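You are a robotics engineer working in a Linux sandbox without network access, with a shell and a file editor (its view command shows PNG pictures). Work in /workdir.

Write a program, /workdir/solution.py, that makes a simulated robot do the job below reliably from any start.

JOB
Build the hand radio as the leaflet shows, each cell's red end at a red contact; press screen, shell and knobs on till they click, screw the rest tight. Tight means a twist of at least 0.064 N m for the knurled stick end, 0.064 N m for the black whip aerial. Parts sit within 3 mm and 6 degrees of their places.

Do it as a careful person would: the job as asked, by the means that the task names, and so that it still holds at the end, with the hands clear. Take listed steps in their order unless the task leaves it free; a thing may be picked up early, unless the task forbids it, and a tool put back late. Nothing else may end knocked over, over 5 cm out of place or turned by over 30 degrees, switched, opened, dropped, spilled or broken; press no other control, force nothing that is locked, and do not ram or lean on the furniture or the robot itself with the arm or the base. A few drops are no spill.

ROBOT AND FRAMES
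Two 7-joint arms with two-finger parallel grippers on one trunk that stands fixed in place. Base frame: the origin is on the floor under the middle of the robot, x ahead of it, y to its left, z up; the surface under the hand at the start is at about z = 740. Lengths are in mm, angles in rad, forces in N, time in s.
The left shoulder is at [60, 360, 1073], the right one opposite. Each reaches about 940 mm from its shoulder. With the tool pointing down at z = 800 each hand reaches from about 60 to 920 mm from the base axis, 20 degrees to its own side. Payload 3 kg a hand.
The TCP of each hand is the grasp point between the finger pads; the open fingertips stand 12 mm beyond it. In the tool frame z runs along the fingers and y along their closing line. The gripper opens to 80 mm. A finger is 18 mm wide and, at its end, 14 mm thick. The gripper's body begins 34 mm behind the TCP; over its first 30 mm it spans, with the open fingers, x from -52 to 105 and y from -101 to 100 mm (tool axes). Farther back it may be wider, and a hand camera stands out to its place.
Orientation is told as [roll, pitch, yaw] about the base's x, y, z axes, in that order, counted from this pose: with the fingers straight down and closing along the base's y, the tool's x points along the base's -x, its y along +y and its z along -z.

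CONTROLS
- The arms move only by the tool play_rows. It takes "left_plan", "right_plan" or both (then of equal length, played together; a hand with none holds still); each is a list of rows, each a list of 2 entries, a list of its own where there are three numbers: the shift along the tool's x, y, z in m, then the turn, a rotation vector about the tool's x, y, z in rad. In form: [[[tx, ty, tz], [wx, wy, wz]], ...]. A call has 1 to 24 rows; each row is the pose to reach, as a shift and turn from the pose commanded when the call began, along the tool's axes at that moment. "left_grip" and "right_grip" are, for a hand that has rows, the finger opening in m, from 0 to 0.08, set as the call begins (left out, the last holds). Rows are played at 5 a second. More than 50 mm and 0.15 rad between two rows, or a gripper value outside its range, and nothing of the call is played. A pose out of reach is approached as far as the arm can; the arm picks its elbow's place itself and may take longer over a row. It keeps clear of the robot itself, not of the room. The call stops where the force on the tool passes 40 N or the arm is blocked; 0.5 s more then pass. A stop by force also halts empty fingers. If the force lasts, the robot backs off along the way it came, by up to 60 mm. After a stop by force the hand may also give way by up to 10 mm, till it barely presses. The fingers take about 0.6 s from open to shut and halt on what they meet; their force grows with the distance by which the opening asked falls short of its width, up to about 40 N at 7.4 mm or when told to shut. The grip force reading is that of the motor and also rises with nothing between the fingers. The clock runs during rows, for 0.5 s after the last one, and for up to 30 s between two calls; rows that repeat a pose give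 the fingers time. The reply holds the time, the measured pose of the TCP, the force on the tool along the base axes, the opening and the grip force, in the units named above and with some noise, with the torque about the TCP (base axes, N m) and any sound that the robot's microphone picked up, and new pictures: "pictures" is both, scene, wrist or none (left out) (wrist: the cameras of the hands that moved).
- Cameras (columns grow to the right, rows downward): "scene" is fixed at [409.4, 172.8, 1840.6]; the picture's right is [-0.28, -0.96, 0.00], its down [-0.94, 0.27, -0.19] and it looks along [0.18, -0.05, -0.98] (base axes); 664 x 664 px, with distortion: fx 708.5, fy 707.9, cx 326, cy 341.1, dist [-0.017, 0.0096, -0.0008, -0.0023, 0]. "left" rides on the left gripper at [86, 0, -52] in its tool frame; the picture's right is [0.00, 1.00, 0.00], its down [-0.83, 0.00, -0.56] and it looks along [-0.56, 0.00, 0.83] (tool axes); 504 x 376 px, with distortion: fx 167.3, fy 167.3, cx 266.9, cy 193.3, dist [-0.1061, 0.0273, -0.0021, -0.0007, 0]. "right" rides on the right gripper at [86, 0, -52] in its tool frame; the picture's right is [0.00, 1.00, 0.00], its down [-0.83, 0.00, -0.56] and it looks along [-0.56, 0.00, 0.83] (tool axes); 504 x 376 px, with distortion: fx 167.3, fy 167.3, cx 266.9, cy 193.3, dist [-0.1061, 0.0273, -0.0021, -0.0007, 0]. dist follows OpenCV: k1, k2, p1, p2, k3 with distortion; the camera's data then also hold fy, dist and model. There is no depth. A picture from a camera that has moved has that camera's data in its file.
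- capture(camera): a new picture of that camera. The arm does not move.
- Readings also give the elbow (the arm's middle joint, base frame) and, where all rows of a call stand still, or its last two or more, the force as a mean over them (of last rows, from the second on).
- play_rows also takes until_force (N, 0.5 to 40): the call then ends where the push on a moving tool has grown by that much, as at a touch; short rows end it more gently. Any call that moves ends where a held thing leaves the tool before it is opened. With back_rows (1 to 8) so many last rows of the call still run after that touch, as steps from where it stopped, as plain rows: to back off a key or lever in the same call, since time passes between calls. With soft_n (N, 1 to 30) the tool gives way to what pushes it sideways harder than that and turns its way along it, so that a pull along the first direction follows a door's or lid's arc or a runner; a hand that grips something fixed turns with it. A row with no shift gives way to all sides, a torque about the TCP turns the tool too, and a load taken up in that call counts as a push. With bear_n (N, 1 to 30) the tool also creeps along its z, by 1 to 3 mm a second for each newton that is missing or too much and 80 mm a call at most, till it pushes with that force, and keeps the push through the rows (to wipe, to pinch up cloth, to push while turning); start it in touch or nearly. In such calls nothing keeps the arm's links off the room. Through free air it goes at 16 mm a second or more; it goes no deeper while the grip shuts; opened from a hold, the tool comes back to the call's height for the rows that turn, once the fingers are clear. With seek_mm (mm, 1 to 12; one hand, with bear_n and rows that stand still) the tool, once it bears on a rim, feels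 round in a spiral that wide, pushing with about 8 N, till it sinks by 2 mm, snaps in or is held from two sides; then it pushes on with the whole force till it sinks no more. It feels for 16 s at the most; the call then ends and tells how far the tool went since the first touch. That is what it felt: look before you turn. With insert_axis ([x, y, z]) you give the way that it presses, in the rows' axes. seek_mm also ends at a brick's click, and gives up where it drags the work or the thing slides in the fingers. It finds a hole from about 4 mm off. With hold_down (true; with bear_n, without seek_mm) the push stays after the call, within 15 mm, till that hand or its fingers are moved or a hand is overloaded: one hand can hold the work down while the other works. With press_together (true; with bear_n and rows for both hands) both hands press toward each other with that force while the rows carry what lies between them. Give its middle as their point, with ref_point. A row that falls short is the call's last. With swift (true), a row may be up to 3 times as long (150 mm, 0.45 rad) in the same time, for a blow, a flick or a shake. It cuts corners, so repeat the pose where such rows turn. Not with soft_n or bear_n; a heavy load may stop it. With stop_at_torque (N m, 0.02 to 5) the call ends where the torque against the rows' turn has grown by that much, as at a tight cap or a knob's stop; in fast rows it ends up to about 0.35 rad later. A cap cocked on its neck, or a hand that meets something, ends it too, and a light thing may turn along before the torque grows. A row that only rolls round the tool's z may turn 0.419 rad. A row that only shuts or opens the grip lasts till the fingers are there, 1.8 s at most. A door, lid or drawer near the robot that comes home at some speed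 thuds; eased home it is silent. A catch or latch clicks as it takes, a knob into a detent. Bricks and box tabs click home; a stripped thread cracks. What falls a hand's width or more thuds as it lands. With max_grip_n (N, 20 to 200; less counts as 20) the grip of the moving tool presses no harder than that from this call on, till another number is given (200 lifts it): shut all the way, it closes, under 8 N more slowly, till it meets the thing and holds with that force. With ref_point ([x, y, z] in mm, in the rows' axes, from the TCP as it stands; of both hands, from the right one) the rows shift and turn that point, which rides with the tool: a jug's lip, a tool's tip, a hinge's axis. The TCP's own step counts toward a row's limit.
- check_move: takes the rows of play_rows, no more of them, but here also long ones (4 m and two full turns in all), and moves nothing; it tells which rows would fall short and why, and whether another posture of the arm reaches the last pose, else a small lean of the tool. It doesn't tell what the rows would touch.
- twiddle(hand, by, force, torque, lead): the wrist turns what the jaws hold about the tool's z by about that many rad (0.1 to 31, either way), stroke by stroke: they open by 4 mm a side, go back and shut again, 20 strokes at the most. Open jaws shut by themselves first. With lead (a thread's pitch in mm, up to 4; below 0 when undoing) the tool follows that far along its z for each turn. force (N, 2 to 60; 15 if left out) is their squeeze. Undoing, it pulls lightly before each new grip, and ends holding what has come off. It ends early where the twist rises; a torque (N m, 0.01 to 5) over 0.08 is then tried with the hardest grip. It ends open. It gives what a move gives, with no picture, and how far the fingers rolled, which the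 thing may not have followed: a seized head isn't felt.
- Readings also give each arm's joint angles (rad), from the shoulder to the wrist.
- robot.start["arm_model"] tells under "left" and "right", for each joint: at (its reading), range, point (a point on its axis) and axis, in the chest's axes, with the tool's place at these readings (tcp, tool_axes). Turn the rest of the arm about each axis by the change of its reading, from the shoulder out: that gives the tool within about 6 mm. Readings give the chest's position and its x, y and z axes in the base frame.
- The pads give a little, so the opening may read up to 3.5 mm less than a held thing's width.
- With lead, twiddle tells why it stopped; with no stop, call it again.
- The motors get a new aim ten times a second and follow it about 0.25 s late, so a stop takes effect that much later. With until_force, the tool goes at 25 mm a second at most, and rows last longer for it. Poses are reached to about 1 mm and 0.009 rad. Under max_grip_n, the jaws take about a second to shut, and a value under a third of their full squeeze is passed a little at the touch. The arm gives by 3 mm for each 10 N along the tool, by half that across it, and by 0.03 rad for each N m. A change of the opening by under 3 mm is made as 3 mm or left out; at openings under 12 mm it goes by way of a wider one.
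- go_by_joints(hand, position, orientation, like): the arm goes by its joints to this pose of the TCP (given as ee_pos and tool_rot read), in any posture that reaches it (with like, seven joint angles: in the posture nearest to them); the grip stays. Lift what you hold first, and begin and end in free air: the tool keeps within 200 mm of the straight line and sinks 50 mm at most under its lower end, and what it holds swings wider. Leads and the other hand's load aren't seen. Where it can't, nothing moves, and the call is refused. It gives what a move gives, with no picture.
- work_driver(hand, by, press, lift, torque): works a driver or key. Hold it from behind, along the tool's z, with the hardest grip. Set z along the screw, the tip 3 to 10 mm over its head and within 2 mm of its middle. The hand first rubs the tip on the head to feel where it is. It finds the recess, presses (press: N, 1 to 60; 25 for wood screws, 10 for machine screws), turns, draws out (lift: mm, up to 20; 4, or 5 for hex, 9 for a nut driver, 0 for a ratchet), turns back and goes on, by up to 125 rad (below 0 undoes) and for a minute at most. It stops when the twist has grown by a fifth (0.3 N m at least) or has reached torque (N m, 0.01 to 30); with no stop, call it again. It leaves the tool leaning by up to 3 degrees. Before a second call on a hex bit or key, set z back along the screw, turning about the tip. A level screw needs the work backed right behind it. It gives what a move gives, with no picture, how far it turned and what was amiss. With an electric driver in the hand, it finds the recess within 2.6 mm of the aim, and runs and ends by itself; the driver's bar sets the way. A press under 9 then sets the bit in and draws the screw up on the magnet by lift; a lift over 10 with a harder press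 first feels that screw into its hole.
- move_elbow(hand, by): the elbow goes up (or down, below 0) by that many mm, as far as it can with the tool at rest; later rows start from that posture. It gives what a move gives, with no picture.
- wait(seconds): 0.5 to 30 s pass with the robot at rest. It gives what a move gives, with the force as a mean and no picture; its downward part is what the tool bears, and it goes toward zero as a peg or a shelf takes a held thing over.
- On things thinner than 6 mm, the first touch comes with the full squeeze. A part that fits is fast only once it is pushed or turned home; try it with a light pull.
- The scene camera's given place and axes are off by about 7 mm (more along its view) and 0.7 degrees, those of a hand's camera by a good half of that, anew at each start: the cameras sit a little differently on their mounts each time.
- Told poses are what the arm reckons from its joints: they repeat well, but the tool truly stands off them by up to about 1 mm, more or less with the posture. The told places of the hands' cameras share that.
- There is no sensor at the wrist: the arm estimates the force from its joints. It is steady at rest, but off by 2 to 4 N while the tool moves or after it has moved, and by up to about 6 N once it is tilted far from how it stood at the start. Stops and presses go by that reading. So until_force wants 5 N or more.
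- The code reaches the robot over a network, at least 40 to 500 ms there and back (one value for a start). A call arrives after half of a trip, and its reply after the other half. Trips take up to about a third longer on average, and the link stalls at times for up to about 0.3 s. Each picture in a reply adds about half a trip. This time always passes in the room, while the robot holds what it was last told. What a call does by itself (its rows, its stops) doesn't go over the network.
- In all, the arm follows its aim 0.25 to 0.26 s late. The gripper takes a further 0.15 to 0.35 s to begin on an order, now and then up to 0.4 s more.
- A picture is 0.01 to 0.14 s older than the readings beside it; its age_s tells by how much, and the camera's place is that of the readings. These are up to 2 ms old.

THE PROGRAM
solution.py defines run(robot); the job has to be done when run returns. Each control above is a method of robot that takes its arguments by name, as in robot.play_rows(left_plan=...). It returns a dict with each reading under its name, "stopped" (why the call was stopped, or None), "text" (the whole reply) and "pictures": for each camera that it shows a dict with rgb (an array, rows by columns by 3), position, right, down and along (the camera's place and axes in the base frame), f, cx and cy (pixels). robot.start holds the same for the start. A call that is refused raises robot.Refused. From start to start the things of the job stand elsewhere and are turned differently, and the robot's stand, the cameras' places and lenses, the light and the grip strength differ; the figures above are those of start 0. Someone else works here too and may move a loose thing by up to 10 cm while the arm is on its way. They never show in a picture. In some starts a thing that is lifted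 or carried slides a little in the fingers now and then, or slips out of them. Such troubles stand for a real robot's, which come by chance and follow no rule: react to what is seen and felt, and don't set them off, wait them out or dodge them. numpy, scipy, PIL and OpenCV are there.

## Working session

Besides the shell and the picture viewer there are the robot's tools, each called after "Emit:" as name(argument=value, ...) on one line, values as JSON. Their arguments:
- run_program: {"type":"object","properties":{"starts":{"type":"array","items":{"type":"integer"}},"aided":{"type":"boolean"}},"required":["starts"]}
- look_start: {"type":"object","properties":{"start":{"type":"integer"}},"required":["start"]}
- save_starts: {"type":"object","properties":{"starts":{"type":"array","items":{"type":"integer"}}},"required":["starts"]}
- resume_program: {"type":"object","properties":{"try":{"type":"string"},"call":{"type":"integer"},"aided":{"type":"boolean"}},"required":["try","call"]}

Start 0 reads:
clock: 0.0
left_ee_pos: [444.6, 338.5, 1007.0]
left_tool_rot: [-0.002, -0.002, 0.004]
left_contact_force: [0.0, 0.0, 0.0]
left_torque: [0.0, 0.0, 0.0]
left_gripper_width: 80.0
left_finger_force: 0.1
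left_joint angles: [-0.019, -0.414, 0.077, 2.676, 0.042, 0.878, 0.026]
left_elbow: [7.9, 353.1, 1395.2]
right_ee_pos: [480.3, -70.5, 998.3]
right_tool_rot: [0.0, 0.0, 0.0]
right_contact_force: [0.0, 0.0, 0.0]
right_torque: [0.0, 0.0, 0.0]
right_gripper_width: 80.0
right_finger_force: 0.0
right_joint angles: [0.49, -0.021, 0.113, 2.295, 0.003, 0.867, 0.6]
right_elbow: [122.1, -316.1, 1391.0]
chest position: [0.1, -0.2, 1073.1]
chest axes: [[1.0, 0.0004, 0.0], [-0.0004, 1.0, 0.0], [0.0, 0.0, 1.0]]
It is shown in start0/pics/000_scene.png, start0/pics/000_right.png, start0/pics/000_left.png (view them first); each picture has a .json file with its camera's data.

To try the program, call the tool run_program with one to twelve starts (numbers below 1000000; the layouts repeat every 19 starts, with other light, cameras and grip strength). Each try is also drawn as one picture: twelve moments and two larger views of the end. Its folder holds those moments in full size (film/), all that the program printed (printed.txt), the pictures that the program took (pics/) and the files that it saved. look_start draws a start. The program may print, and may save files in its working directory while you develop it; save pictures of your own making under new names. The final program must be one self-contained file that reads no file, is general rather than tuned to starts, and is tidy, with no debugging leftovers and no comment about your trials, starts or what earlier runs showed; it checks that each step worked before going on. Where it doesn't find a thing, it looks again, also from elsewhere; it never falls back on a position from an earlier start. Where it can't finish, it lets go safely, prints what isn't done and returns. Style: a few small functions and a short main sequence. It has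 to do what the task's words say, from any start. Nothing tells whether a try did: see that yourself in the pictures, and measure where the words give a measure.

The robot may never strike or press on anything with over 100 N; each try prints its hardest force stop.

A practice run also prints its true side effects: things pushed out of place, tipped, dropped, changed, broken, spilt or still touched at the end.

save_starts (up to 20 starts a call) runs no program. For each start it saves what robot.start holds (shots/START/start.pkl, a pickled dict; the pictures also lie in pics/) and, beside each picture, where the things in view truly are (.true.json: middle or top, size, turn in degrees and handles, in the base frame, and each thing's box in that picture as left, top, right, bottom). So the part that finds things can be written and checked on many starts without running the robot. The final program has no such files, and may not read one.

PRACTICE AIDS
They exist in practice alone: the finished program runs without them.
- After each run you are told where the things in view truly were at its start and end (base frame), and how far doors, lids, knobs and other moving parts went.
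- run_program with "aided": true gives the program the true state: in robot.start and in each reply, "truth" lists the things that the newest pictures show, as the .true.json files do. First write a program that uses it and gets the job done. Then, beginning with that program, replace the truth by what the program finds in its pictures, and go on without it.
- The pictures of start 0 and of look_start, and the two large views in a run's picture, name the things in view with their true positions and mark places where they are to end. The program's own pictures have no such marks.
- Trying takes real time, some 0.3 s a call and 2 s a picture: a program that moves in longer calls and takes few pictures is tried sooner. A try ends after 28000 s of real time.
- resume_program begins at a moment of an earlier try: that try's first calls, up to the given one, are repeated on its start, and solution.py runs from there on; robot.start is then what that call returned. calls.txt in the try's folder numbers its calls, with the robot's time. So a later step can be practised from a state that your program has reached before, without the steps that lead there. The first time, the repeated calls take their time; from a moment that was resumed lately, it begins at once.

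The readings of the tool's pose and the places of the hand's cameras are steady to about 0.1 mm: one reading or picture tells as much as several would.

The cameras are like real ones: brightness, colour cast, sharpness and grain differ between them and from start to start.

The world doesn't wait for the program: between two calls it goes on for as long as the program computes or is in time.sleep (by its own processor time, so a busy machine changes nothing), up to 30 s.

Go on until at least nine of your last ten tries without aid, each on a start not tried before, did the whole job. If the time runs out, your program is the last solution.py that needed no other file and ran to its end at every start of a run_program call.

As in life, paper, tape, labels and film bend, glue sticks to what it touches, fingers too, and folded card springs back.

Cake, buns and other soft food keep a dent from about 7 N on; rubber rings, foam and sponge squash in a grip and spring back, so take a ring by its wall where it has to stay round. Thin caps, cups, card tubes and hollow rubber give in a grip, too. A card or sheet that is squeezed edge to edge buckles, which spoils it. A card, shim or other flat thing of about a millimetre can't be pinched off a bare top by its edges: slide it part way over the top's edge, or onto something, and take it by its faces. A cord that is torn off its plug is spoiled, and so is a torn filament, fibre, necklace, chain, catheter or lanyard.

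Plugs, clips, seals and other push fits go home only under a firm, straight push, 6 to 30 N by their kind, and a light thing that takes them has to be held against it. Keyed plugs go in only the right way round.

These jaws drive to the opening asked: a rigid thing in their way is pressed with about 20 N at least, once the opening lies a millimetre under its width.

```bash
cd /workdir; ls -laR . | head -50; cat start0/pics/*.json; nproc; free -g; python3 -V
```

```text
.:
total 16
drwxr-xr-x  4 agent agent 4096 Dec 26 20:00 .
drwxr-xr-x 22 root  root  4096 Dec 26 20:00 ..
drwxr-xr-x  2 agent agent 4096 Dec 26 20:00 pics
drwxr-xr-x  3 agent agent 4096 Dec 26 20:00 start0

./pics:
total 8
drwxr-xr-x 2 agent agent 4096 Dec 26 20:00 .
drwxr-xr-x 4 agent agent 4096 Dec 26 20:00 ..

./start0:
total 12
drwxr-xr-x 3 agent agent 4096 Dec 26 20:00 .
drwxr-xr-x 4 agent agent 4096 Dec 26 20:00 ..
drwxr-xr-x 2 agent agent 4096 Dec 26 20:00 pics

./start0/pics:
total 1184
drwxr-xr-x 2 agent agent   4096 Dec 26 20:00 .
drwxr-xr-x 3 agent agent   4096 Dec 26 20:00 ..
-rw-r--r-- 1 agent agent    274 Jan  1  1970 000_left.json
-rw-r--r-- 1 agent agent 268986 Jan  1  1970 000_left.png
-rw-r--r-- 1 agent agent    273 Jan  1  1970 000_right.json
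-rw-r--r-- 1 agent agent 241138 Jan  1  1970 000_right.png
-rw-r--r-- 1 agent agent    276 Jan  1  1970 000_scene.json
-rw-r--r-- 1 agent agent 679918 Jan  1  1970 000_scene.png
{"position": [358.6, 339.4, 1056.4], "right": [-0.0038, 1.0, -0.0019], "down": [0.8267, 0.0042, 0.5627], "along": [0.5627, 0.0006, -0.8267], "f": 167.3, "cx": 266.9, "cy": 193.3, "fy": 167.3, "dist": [-0.1061, 0.0273, -0.0021, -0.0007, 0], "model": "radial", "age_s": 0.039}{"position": [394.0, -69.4, 1049.7], "right": [-0.0009, 1.0, -0.0004], "down": [0.8273, 0.001, 0.5618], "along": [0.5618, 0.0002, -0.8273], "f": 167.3, "cx": 266.9, "cy": 193.3, "fy": 167.3, "dist": [-0.1061, 0.0273, -0.0021, -0.0007, 0], "model": "radial", "age_s": 0.034}{"position": [409.4, 172.8, 1840.6], "right": [-0.2776, -0.9607, 0.0], "down": [-0.9436, 0.2727, -0.1877], "along": [0.1803, -0.0521, -0.9822], "f": 708.5, "cx": 326.0, "cy": 341.1, "fy": 707.9, "dist": [-0.017, 0.0096, -0.0008, -0.0023, 0], "model": "radial", "age_s": 0.061}2
               total        used        free      shared  buff/cache   available
Mem:               3           0           3           0           0           3
Swap:              0           0           0
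Python 3.13.15
```

View /workdir/start0/pics/000_scene.png

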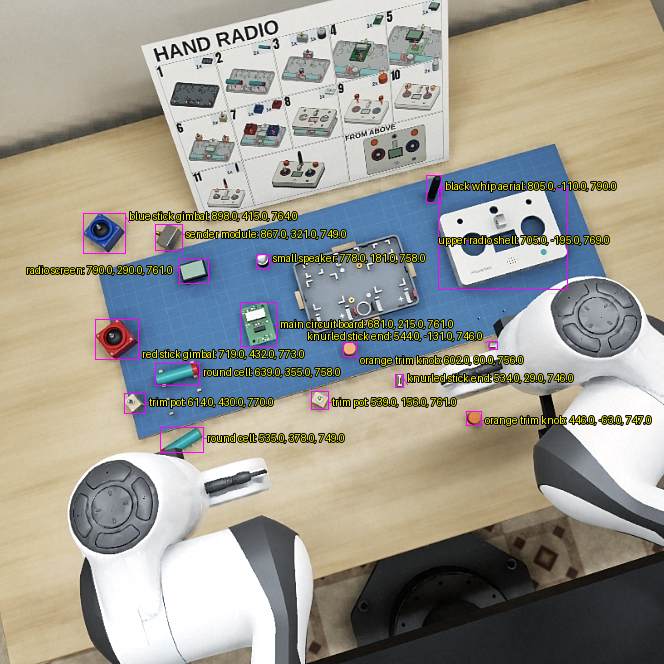

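View /workdir/start0/pics/000_right.png

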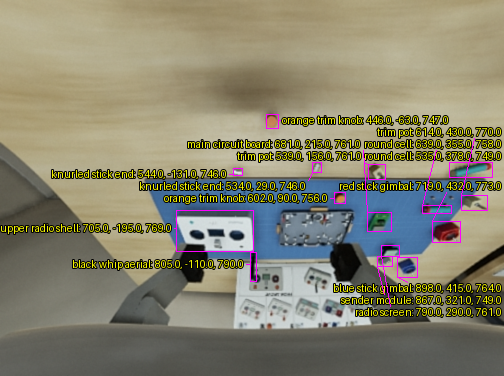

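View /workdir/start0/pics/000_left.png

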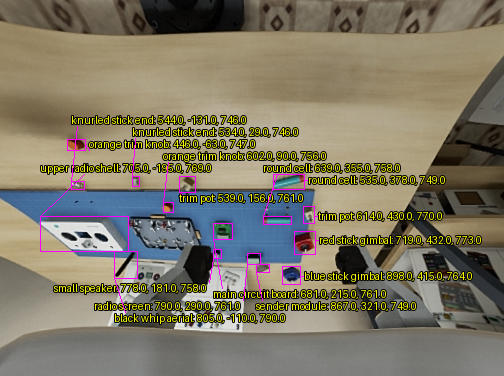

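Emit:
save_starts(starts=[0,1,2,3,4,5,6,7,8,9,10,11,12,13,14,15,16,17,18])

```text
shots/0: start.pkl, pics/000_scene.true.json, pics/000_right.true.json, pics/000_left.true.json
shots/1: start.pkl, pics/000_scene.true.json, pics/000_right.true.json, pics/000_left.true.json
shots/2: start.pkl, pics/000_scene.true.json, pics/000_right.true.json, pics/000_left.true.json
shots/3: start.pkl, pics/000_scene.true.json, pics/000_right.true.json, pics/000_left.true.json
shots/4: start.pkl, pics/000_scene.true.json, pics/000_right.true.json, pics/000_left.true.json
shots/5: start.pkl, pics/000_scene.true.json, pics/000_right.true.json, pics/000_left.true.json
shots/6: start.pkl, pics/000_scene.true.json, pics/000_right.true.json, pics/000_left.true.json
shots/7: start.pkl, pics/000_scene.true.json, pics/000_right.true.json, pics/000_left.true.json
shots/8: start.pkl, pics/000_scene.true.json, pics/000_right.true.json, pics/000_left.true.json
shots/9: start.pkl, pics/000_scene.true.json, pics/000_right.true.json, pics/000_left.true.json
shots/10: start.pkl, pics/000_scene.true.json, pics/000_right.true.json, pics/000_left.true.json
shots/11: start.pkl, pics/000_scene.true.json, pics/000_right.true.json, pics/000_left.true.json
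shots/12: start.pkl, pics/000_scene.true.json, pics/000_right.true.json, pics/000_left.true.json
shots/13: start.pkl, pics/000_scene.true.json, pics/000_right.true.json, pics/000_left.true.json
shots/14: start.pkl, pics/000_scene.true.json, pics/000_right.true.json, pics/000_left.true.json
shots/15: start.pkl, pics/000_scene.true.json, pics/000_right.true.json, pics/000_left.true.json
shots/16: start.pkl, pics/000_scene.true.json, pics/000_right.true.json, pics/000_left.true.json
shots/17: start.pkl, pics/000_scene.true.json, pics/000_right.true.json, pics/000_left.true.json
shots/18: start.pkl, pics/000_scene.true.json, pics/000_right.true.json, pics/000_left.true.json
```

```bash
cd /workdir; ls -la shots/0 shots/0/pics; cat shots/0/pics/000_scene.true.json; python3 -c "
import pickle
s=pickle.load(open('shots/0/start.pkl','rb'))
for k,v in s.items():
    if k=='pictures':
        for c,p in v.items(): print(c,{a:(b if a!='rgb' else b.shape) for a,b in p.items()})
    else: print(k,repr(v))
"; pip list 2>/dev/null; which gcc g++ cc
```

```text
shots/0:
total 2420
drwxr-xr-x  3 agent agent    4096 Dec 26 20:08 .
drwxr-xr-x 21 agent agent    4096 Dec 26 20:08 ..
drwxr-xr-x  2 agent agent    4096 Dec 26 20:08 pics
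-rw-r--r--  1 agent agent 2464691 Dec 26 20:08 start.pkl

shots/0/pics:
total 1164
drwxr-xr-x 2 agent agent   4096 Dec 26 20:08 .
drwxr-xr-x 3 agent agent   4096 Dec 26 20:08 ..
-rw-r--r-- 1 agent agent    274 Jan  1  1970 000_left.json
-rw-r--r-- 1 agent agent 251740 Jan  1  1970 000_left.png
-rw-r--r-- 1 agent agent   2800 Jan  1  1970 000_left.true.json
-rw-r--r-- 1 agent agent    273 Jan  1  1970 000_right.json
-rw-r--r-- 1 agent agent 224045 Jan  1  1970 000_right.png
-rw-r--r-- 1 agent agent   2776 Jan  1  1970 000_right.true.json
-rw-r--r-- 1 agent agent    276 Jan  1  1970 000_scene.json
-rw-r--r-- 1 agent agent 675891 Jan  1  1970 000_scene.png
-rw-r--r-- 1 agent agent   2803 Jan  1  1970 000_scene.true.json
{"time_s": 0.0, "things": [{"name": "round cell", "centre": [535.0, 378.0, 749.0], "size": [65.0, 18.0, 18.0], "yaw": 106.0, "tilt": 171, "foot_top_z": [739.0, 759.0], "box": [160, 427, 203, 452]}, {"name": "red stick gimbal", "centre": [719.0, 432.0, 773.0], "size": [44.0, 44.0, 48.0], "yaw": 113.0, "tilt": 0, "foot_top_z": [749.0, 797.0], "box": [95, 319, 138, 359]}, {"name": "trim pot", "centre": [539.0, 156.0, 761.0], "size": [22.0, 18.0, 42.0], "yaw": -134.0, "tilt": 0, "foot_top_z": [740.0, 782.0], "box": [311, 391, 328, 409]}, {"name": "round cell", "centre": [639.0, 355.0, 758.0], "size": [65.0, 18.0, 18.0], "yaw": -90.0, "tilt": 3, "foot_top_z": [748.0, 767.0], "box": [155, 363, 199, 385]}, {"name": "blue stick gimbal", "centre": [898.0, 415.0, 764.0], "size": [44.0, 44.0, 48.0], "yaw": -51.0, "tilt": 0, "foot_top_z": [740.0, 788.0], "box": [83, 213, 125, 253]}, {"name": "trim pot", "centre": [614.0, 430.0, 770.0], "size": [22.0, 18.0, 42.0], "yaw": 25.0, "tilt": 0, "foot_top_z": [749.0, 791.0], "box": [124, 393, 145, 413]}, {"name": "small speaker",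 "centre": [778.0, 181.0, 758.0], "size": [18.0, 18.0, 18.0], "yaw": -10.0, "tilt": 0, "foot_top_z": [749.0, 767.0], "box": [256, 254, 269, 268]}, {"name": "main circuit board", "centre": [681.0, 215.0, 761.0], "size": [42.0, 62.0, 11.0], "yaw": -90.0, "tilt": 0, "foot_top_z": [756.0, 767.0], "box": [240, 302, 276, 346]}, {"name": "sender module", "centre": [867.0, 321.0, 749.0], "size": [36.0, 16.0, 41.0], "yaw": -44.0, "tilt": 110, "foot_top_z": [734.0, 765.0], "box": [155, 224, 182, 250]}, {"name": "radio screen", "centre": [790.0, 290.0, 761.0], "size": [40.0, 28.0, 24.0], "yaw": -90.0, "tilt": 0, "foot_top_z": [749.0, 773.0], "box": [179, 259, 208, 283]}, {"name": "upper radio shell", "centre": [705.0, -195.0, 769.0], "size": [176.0, 120.0, 40.0], "yaw": -90.0, "tilt": 0, "foot_top_z": [749.0, 789.0], "box": [438, 188, 567, 289]}, {"name": "orange trim knob", "centre": [602.0, 90.0, 756.0], "size": [20.0, 20.0, 15.0], "yaw": -24.0, "tilt": 0, "foot_top_z": [749.0, 764.0], "box": [343, 342, 356, 356]}, {"name": "orange trim knob", "centre": [446.0, -63.0, 747.0], "size": [20.0, 20.0, 15.0], "yaw": 19.0, "tilt": 0, "foot_top_z": [740.0, 755.0], "box": [466, 411, 481, 425]}, {"name": "knurled stick end", "centre": [534.0, 29.0, 746.0], "size": [12.0, 12.0, 18.0], "yaw": -105.0, "tilt": 90, "foot_top_z": [739.0, 753.0], "box": [395, 374, 403, 387]}, {"name": "knurled stick end", "centre": [544.0, -131.0, 746.0], "size": [12.0, 12.0, 18.0], "yaw": 162.0, "tilt": 90, "foot_top_z": [738.0, 754.0], "box": [489, 341, 497, 349]}, {"name": "black whip aerial", "centre": [805.0, -110.0, 790.0], "size": [13.0, 13.0, 83.0], "yaw": -90.0, "tilt": 0, "foot_top_z": [749.0, 832.0], "box": [426, 175, 441, 202]}]}stopped None
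text 'clock: 0.0\nleft_ee_pos: [444.6, 338.5, 1007.0]\nleft_tool_rot: [-0.002, -0.002, 0.004]\nleft_contact_force: [0.0, 0.0, 0.0]\nleft_torque: [0.0, 0.0, 0.0]\nleft_gripper_width: 80.0\nleft_finger_force: 0.1\nleft_joint angles: [-0.019, -0.414, 0.077, 2.676, 0.042, 0.878, 0.026]\nleft_elbow: [7.9, 353.1, 1395.2]\nright_ee_pos: [480.3, -70.5, 998.3]\nright_tool_rot: [0.0, 0.0, 0.0]\nright_contact_force: [0.0, 0.0, 0.0]\nright_torque: [0.0, 0.0, 0.0]\nright_gripper_width: 80.0\nright_finger_force: 0.0\nright_joint angles: [0.49, -0.021, 0.113, 2.295, 0.003, 0.867, 0.6]\nright_elbow: [122.1, -316.1, 1391.0]\nchest position: [0.1, -0.2, 1073.1]\nchest axes: [[1.0, 0.0004, 0.0], [-0.0004, 1.0, 0.0], [0.0, 0.0, 1.0]]'
clock 0.0
left_ee_pos [444.6, 338.5, 1007.0]
left_tool_rot [-0.002, -0.002, 0.004]
left_contact_force [0.0, 0.0, 0.0]
left_torque [0.0, 0.0, 0.0]
left_gripper_width 80.0
left_finger_force 0.1
left_joint angles [-0.019, -0.414, 0.077, 2.676, 0.042, 0.878, 0.026]
left_elbow [7.9, 353.1, 1395.2]
right_ee_pos [480.3, -70.5, 998.3]
right_tool_rot [0.0, 0.0, 0.0]
right_contact_force [0.0, 0.0, 0.0]
right_torque [0.0, 0.0, 0.0]
right_gripper_width 80.0
right_finger_force 0.0
right_joint angles [0.49, -0.021, 0.113, 2.295, 0.003, 0.867, 0.6]
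right_elbow [122.1, -316.1, 1391.0]
chest position [0.1, -0.2, 1073.1]
chest axes [[1.0, 0.0004, 0.0], [-0.0004, 1.0, 0.0], [0.0, 0.0, 1.0]]
scene {'position': array([ 409.4,  172.8, 1840.6]), 'right': array([-0.2776, -0.9607,  0.    ]), 'down': array([-0.9436,  0.2727, -0.1877]), 'along': array([ 0.1803, -0.0521, -0.9822]), 'f': 708.5, 'cx': 326.0, 'cy': 341.1, 'fy': 707.9, 'dist': array([-0.017 ,  0.0096, -0.0008, -0.0023,  0.    ]), 'model': 'radial', 'age_s': 0.061, 'rgb': (664, 664, 3)}
right {'position': array([ 394. ,  -69.4, 1049.7]), 'right': array([-9.e-04,  1.e+00, -4.e-04]), 'down': array([0.8273, 0.001 , 0.5618]), 'along': array([ 5.618e-01,  2.000e-04, -8.273e-01]), 'f': 167.3, 'cx': 266.9, 'cy': 193.3, 'fy': 167.3, 'dist': array([-0.1061,  0.0273, -0.0021, -0.0007,  0.    ]), 'model': 'radial', 'age_s': 0.034, 'rgb': (376, 504, 3)}
left {'position': array([ 358.6,  339.4, 1056.4]), 'right': array([-0.0038,  1.    , -0.0019]), 'down': array([0.8267, 0.0042, 0.5627]), 'along': array([ 5.627e-01,  6.000e-04, -8.267e-01]), 'f': 167.3, 'cx': 266.9, 'cy': 193.3, 'fy': 167.3, 'dist': array([-0.1061,  0.0273, -0.0021, -0.0007,  0.    ]), 'model': 'radial', 'age_s': 0.039, 'rgb': (376, 504, 3)}
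arm_model {'left': {'at': [-0.01937, -0.41417, 0.07627, 2.67629, 0.04119, 0.87755, 0.02688], 'range': [[-2.86234, 2.86234], [-1.72788, 1.72788], [-2.86234, 2.86234], [0.10472, 3.03687], [-2.86234, 2.86234], [-0.57596, 3.12414], [-3.64774, 2.07694]], 'point': [[60.0, 360.0, 0.0], [60.0, 360.0, 0.0], [-67.1, 357.5, 289.3], [8.3, 352.7, 322.4], [356.4, 340.7, 140.8], [356.4, 340.7, 140.8], [444.5, 338.4, 34.0]], 'axis': [[0.0, 0.0, -1.0], [-0.0193, 0.9998, 0.0], [0.4023, 0.0078, -0.9155], [0.0505, 0.9983, 0.0306], [-0.7697, 0.0193, 0.6381], [0.0242, 0.9997, -0.0011], [-0.0012, 0.0011, 1.0]], 'slides': [False, False, False, False, False, False, False], 'tcp': [444.6, 338.3, -66.0], 'tool_axes': [[-1.0, -0.0026, -0.0012], [-0.0026, 1.0, -0.0011], [0.0012, -0.0011, -1.0]]}, 'right': {'at': [0.49026, -0.02094, 0.11257, 2.29458, 0.00349, 0.86778, 0.60074], 'range': [[-2.86234, 2.86234], [-1.72788, 1.72788], [-2.86234, 2.86234], [0.10472, 3.03687], [-2.86234, 2.86234], [-0.57596, 3.12414], [-3.64774, 2.07694]], 'point': [[60.0, -360.0, 0.0], [60.0, -360.0, 0.0], [54.2, -363.1, 315.9], [122.1, -316.3, 317.6], [407.6, -120.4, 132.3], [407.6, -120.4, 132.3], [480.2, -70.6, 25.3]], 'axis': [[0.0, 0.0, 1.0], [-0.4708, 0.8822, 0.0], [-0.0185, -0.0099, 0.9998], [-0.567, 0.8237, -0.0024], [0.6293, 0.4313, -0.6465], [-0.5651, 0.825, 0.0004], [-0.0002, 0.0003, -1.0]], 'slides': [False, False, False, False, False, False, False], 'tcp': [480.2, -70.6, -74.7], 'tool_axes': [[-1.0, 0.0002, 0.0002], [0.0002, 1.0, 0.0003], [-0.0002, 0.0003, -1.0]]}}which: no gcc in (/usr/local/sbin:/usr/local/bin:/usr/sbin:/usr/bin:/sbin:/bin)
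which: no g++ in (/usr/local/sbin:/usr/local/bin:/usr/sbin:/usr/bin:/sbin:/bin)
which: no cc in (/usr/local/sbin:/usr/local/bin:/usr/sbin:/usr/bin:/sbin:/bin)
```

```bash
cd /workdir; mkdir -p v; python3 -c "
import cv2,numpy as np,scipy
print(cv2.__version__,np.__version__,scipy.__version__)
im=cv2.imread('shots/0/pics/000_scene.png')
c=im[0:220,130:460]
cv2.imwrite('v/a.png',cv2.resize(c,None,fx=4,fy=4,interpolation=cv2.INTER_CUBIC))
c=im[140:460,70:600]
cv2.imwrite('v/b.png',cv2.resize(c,None,fx=3,fy=3,interpolation=cv2.INTER_CUBIC))
"; python3 -m pip list 2>/dev/null; python3 -c "help('modules')" 2>/dev/null | head -100
```

```text
4.12.0 2.3.5 1.16.1

Please wait a moment while I gather a list of all available modules...

OpenGL              _stat               fcntl               readline
PIL                 _statistics         filecmp             reprlib
__future__          _string             fileinput           resource
__hello__           _strptime           fnmatch             rlcompleter
__phello__          _struct             fractions           robot_link
_abc                _suggestions        fsspec              runpy
_aix_support        _symtable           ftplib              sched
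_android_support    _sysconfig          functools           scipy
_apple_support      _sysconfigdata__linux_x86_64-linux-gnu gc                  secrets
_ast                _testbuffer         genericpath         select
_asyncio            _testcapi           getopt              selectors
_bisect             _testclinic         getpass             shelve
_blake2             _testclinic_limited gettext             shlex
_bz2                _testexternalinspection glfw                shutil
_codecs             _testimportmultiple glob                signal
_codecs_cn          _testinternalcapi   graphlib            site
_codecs_hk          _testlimitedcapi    grp                 smtplib
_codecs_iso2022     _testmultiphase     gzip                socket
_codecs_jp          _testsinglephase    hashlib             socketserver
_codecs_kr          _thread             heapq               sqlite3
_codecs_tw          _threading_local    hmac                sre_compile
_collections        _tokenize           html                sre_constants
_collections_abc    _tracemalloc        http                sre_parse
_colorize           _typing             idlelib             ssl
_compat_pickle      _uuid               imaplib             stat
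_compression        _warnings           importlib           statistics
_contextvars        _weakref            importlib_resources string
_csv                _weakrefset         inspect             stringprep
_ctypes             _xxtestfuzz         io                  struct
_ctypes_test        _zoneinfo           ipaddress           subprocess
_curses             abc                 itertools           symtable
_curses_panel       absl                json                sys
_datetime           antigravity         keyword             sysconfig
_dbm                argparse            linecache           syslog
_decimal            array               locale              tabnanny
_elementtree        ast                 logging             tarfile
_functools          asyncio             lzma                tempfile
_gdbm               atexit              mailbox             termios
_hashlib            base64              marshal             test
_heapq              bdb                 math                textwrap
_imp                binascii            mimetypes           this
_interpchannels     bisect              mmap                threading
_interpqueues       builtins            modulefinder        time
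_interpreters       bz2                 mujoco              timeit
_io                 cProfile            multiprocessing     tkinter
_ios_support        calendar            netrc               token
_json               cmath               ntpath              tokenize
_locale             cmd                 nturl2path          tomllib
_lsprof             code                numbers             trace
_lzma               codecs              numpy               traceback
_markupbase         codeop              opcode              tracemalloc
_md5                collections         operator            tty
_multibytecodec     colorsys            optparse            turtle
_multiprocessing    compileall          os                  turtledemo
_opcode             concurrent          pathlib             types
_opcode_metadata    configparser        pdb                 typing
_operator           contextlib          pickle              typing_extensions
_osx_support        contextvars         pickletools         unicodedata
_pickle             copy                pkgutil             unittest
_posixshmem         copyreg             platform            urllib
_posixsubprocess    csv                 plistlib            uuid
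_py_abc             ctypes              poplib              venv
_pydatetime         curses              posix               warnings
_pydecimal          cv2                 posixpath           wave
_pyio               dataclasses         pprint              weakref
_pylong             datetime            profile             webbrowser
_pyrepl             dbm                 pstats              wsgiref
_queue              decimal             pty                 xml
_random             difflib             pwd                 xmlrpc
_sha1               dis                 py_compile          xxlimited
_sha2               doctest             pyclbr              xxlimited_35
_sha3               email               pydoc               xxsubtype
_signal             encodings           pydoc_data          zipapp
_sitebuiltins       ensurepip           pyexpat             zipfile
_socket             enum                queue               zipimport
_sqlite3            errno               quopri              zipp
_sre                etils               random              zlib
_ssl                faulthandler        re                  zoneinfo

Enter any module name to get more help.  Or, type "modules spam" to search
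for modules whose name or summary contain the string "spam".
```

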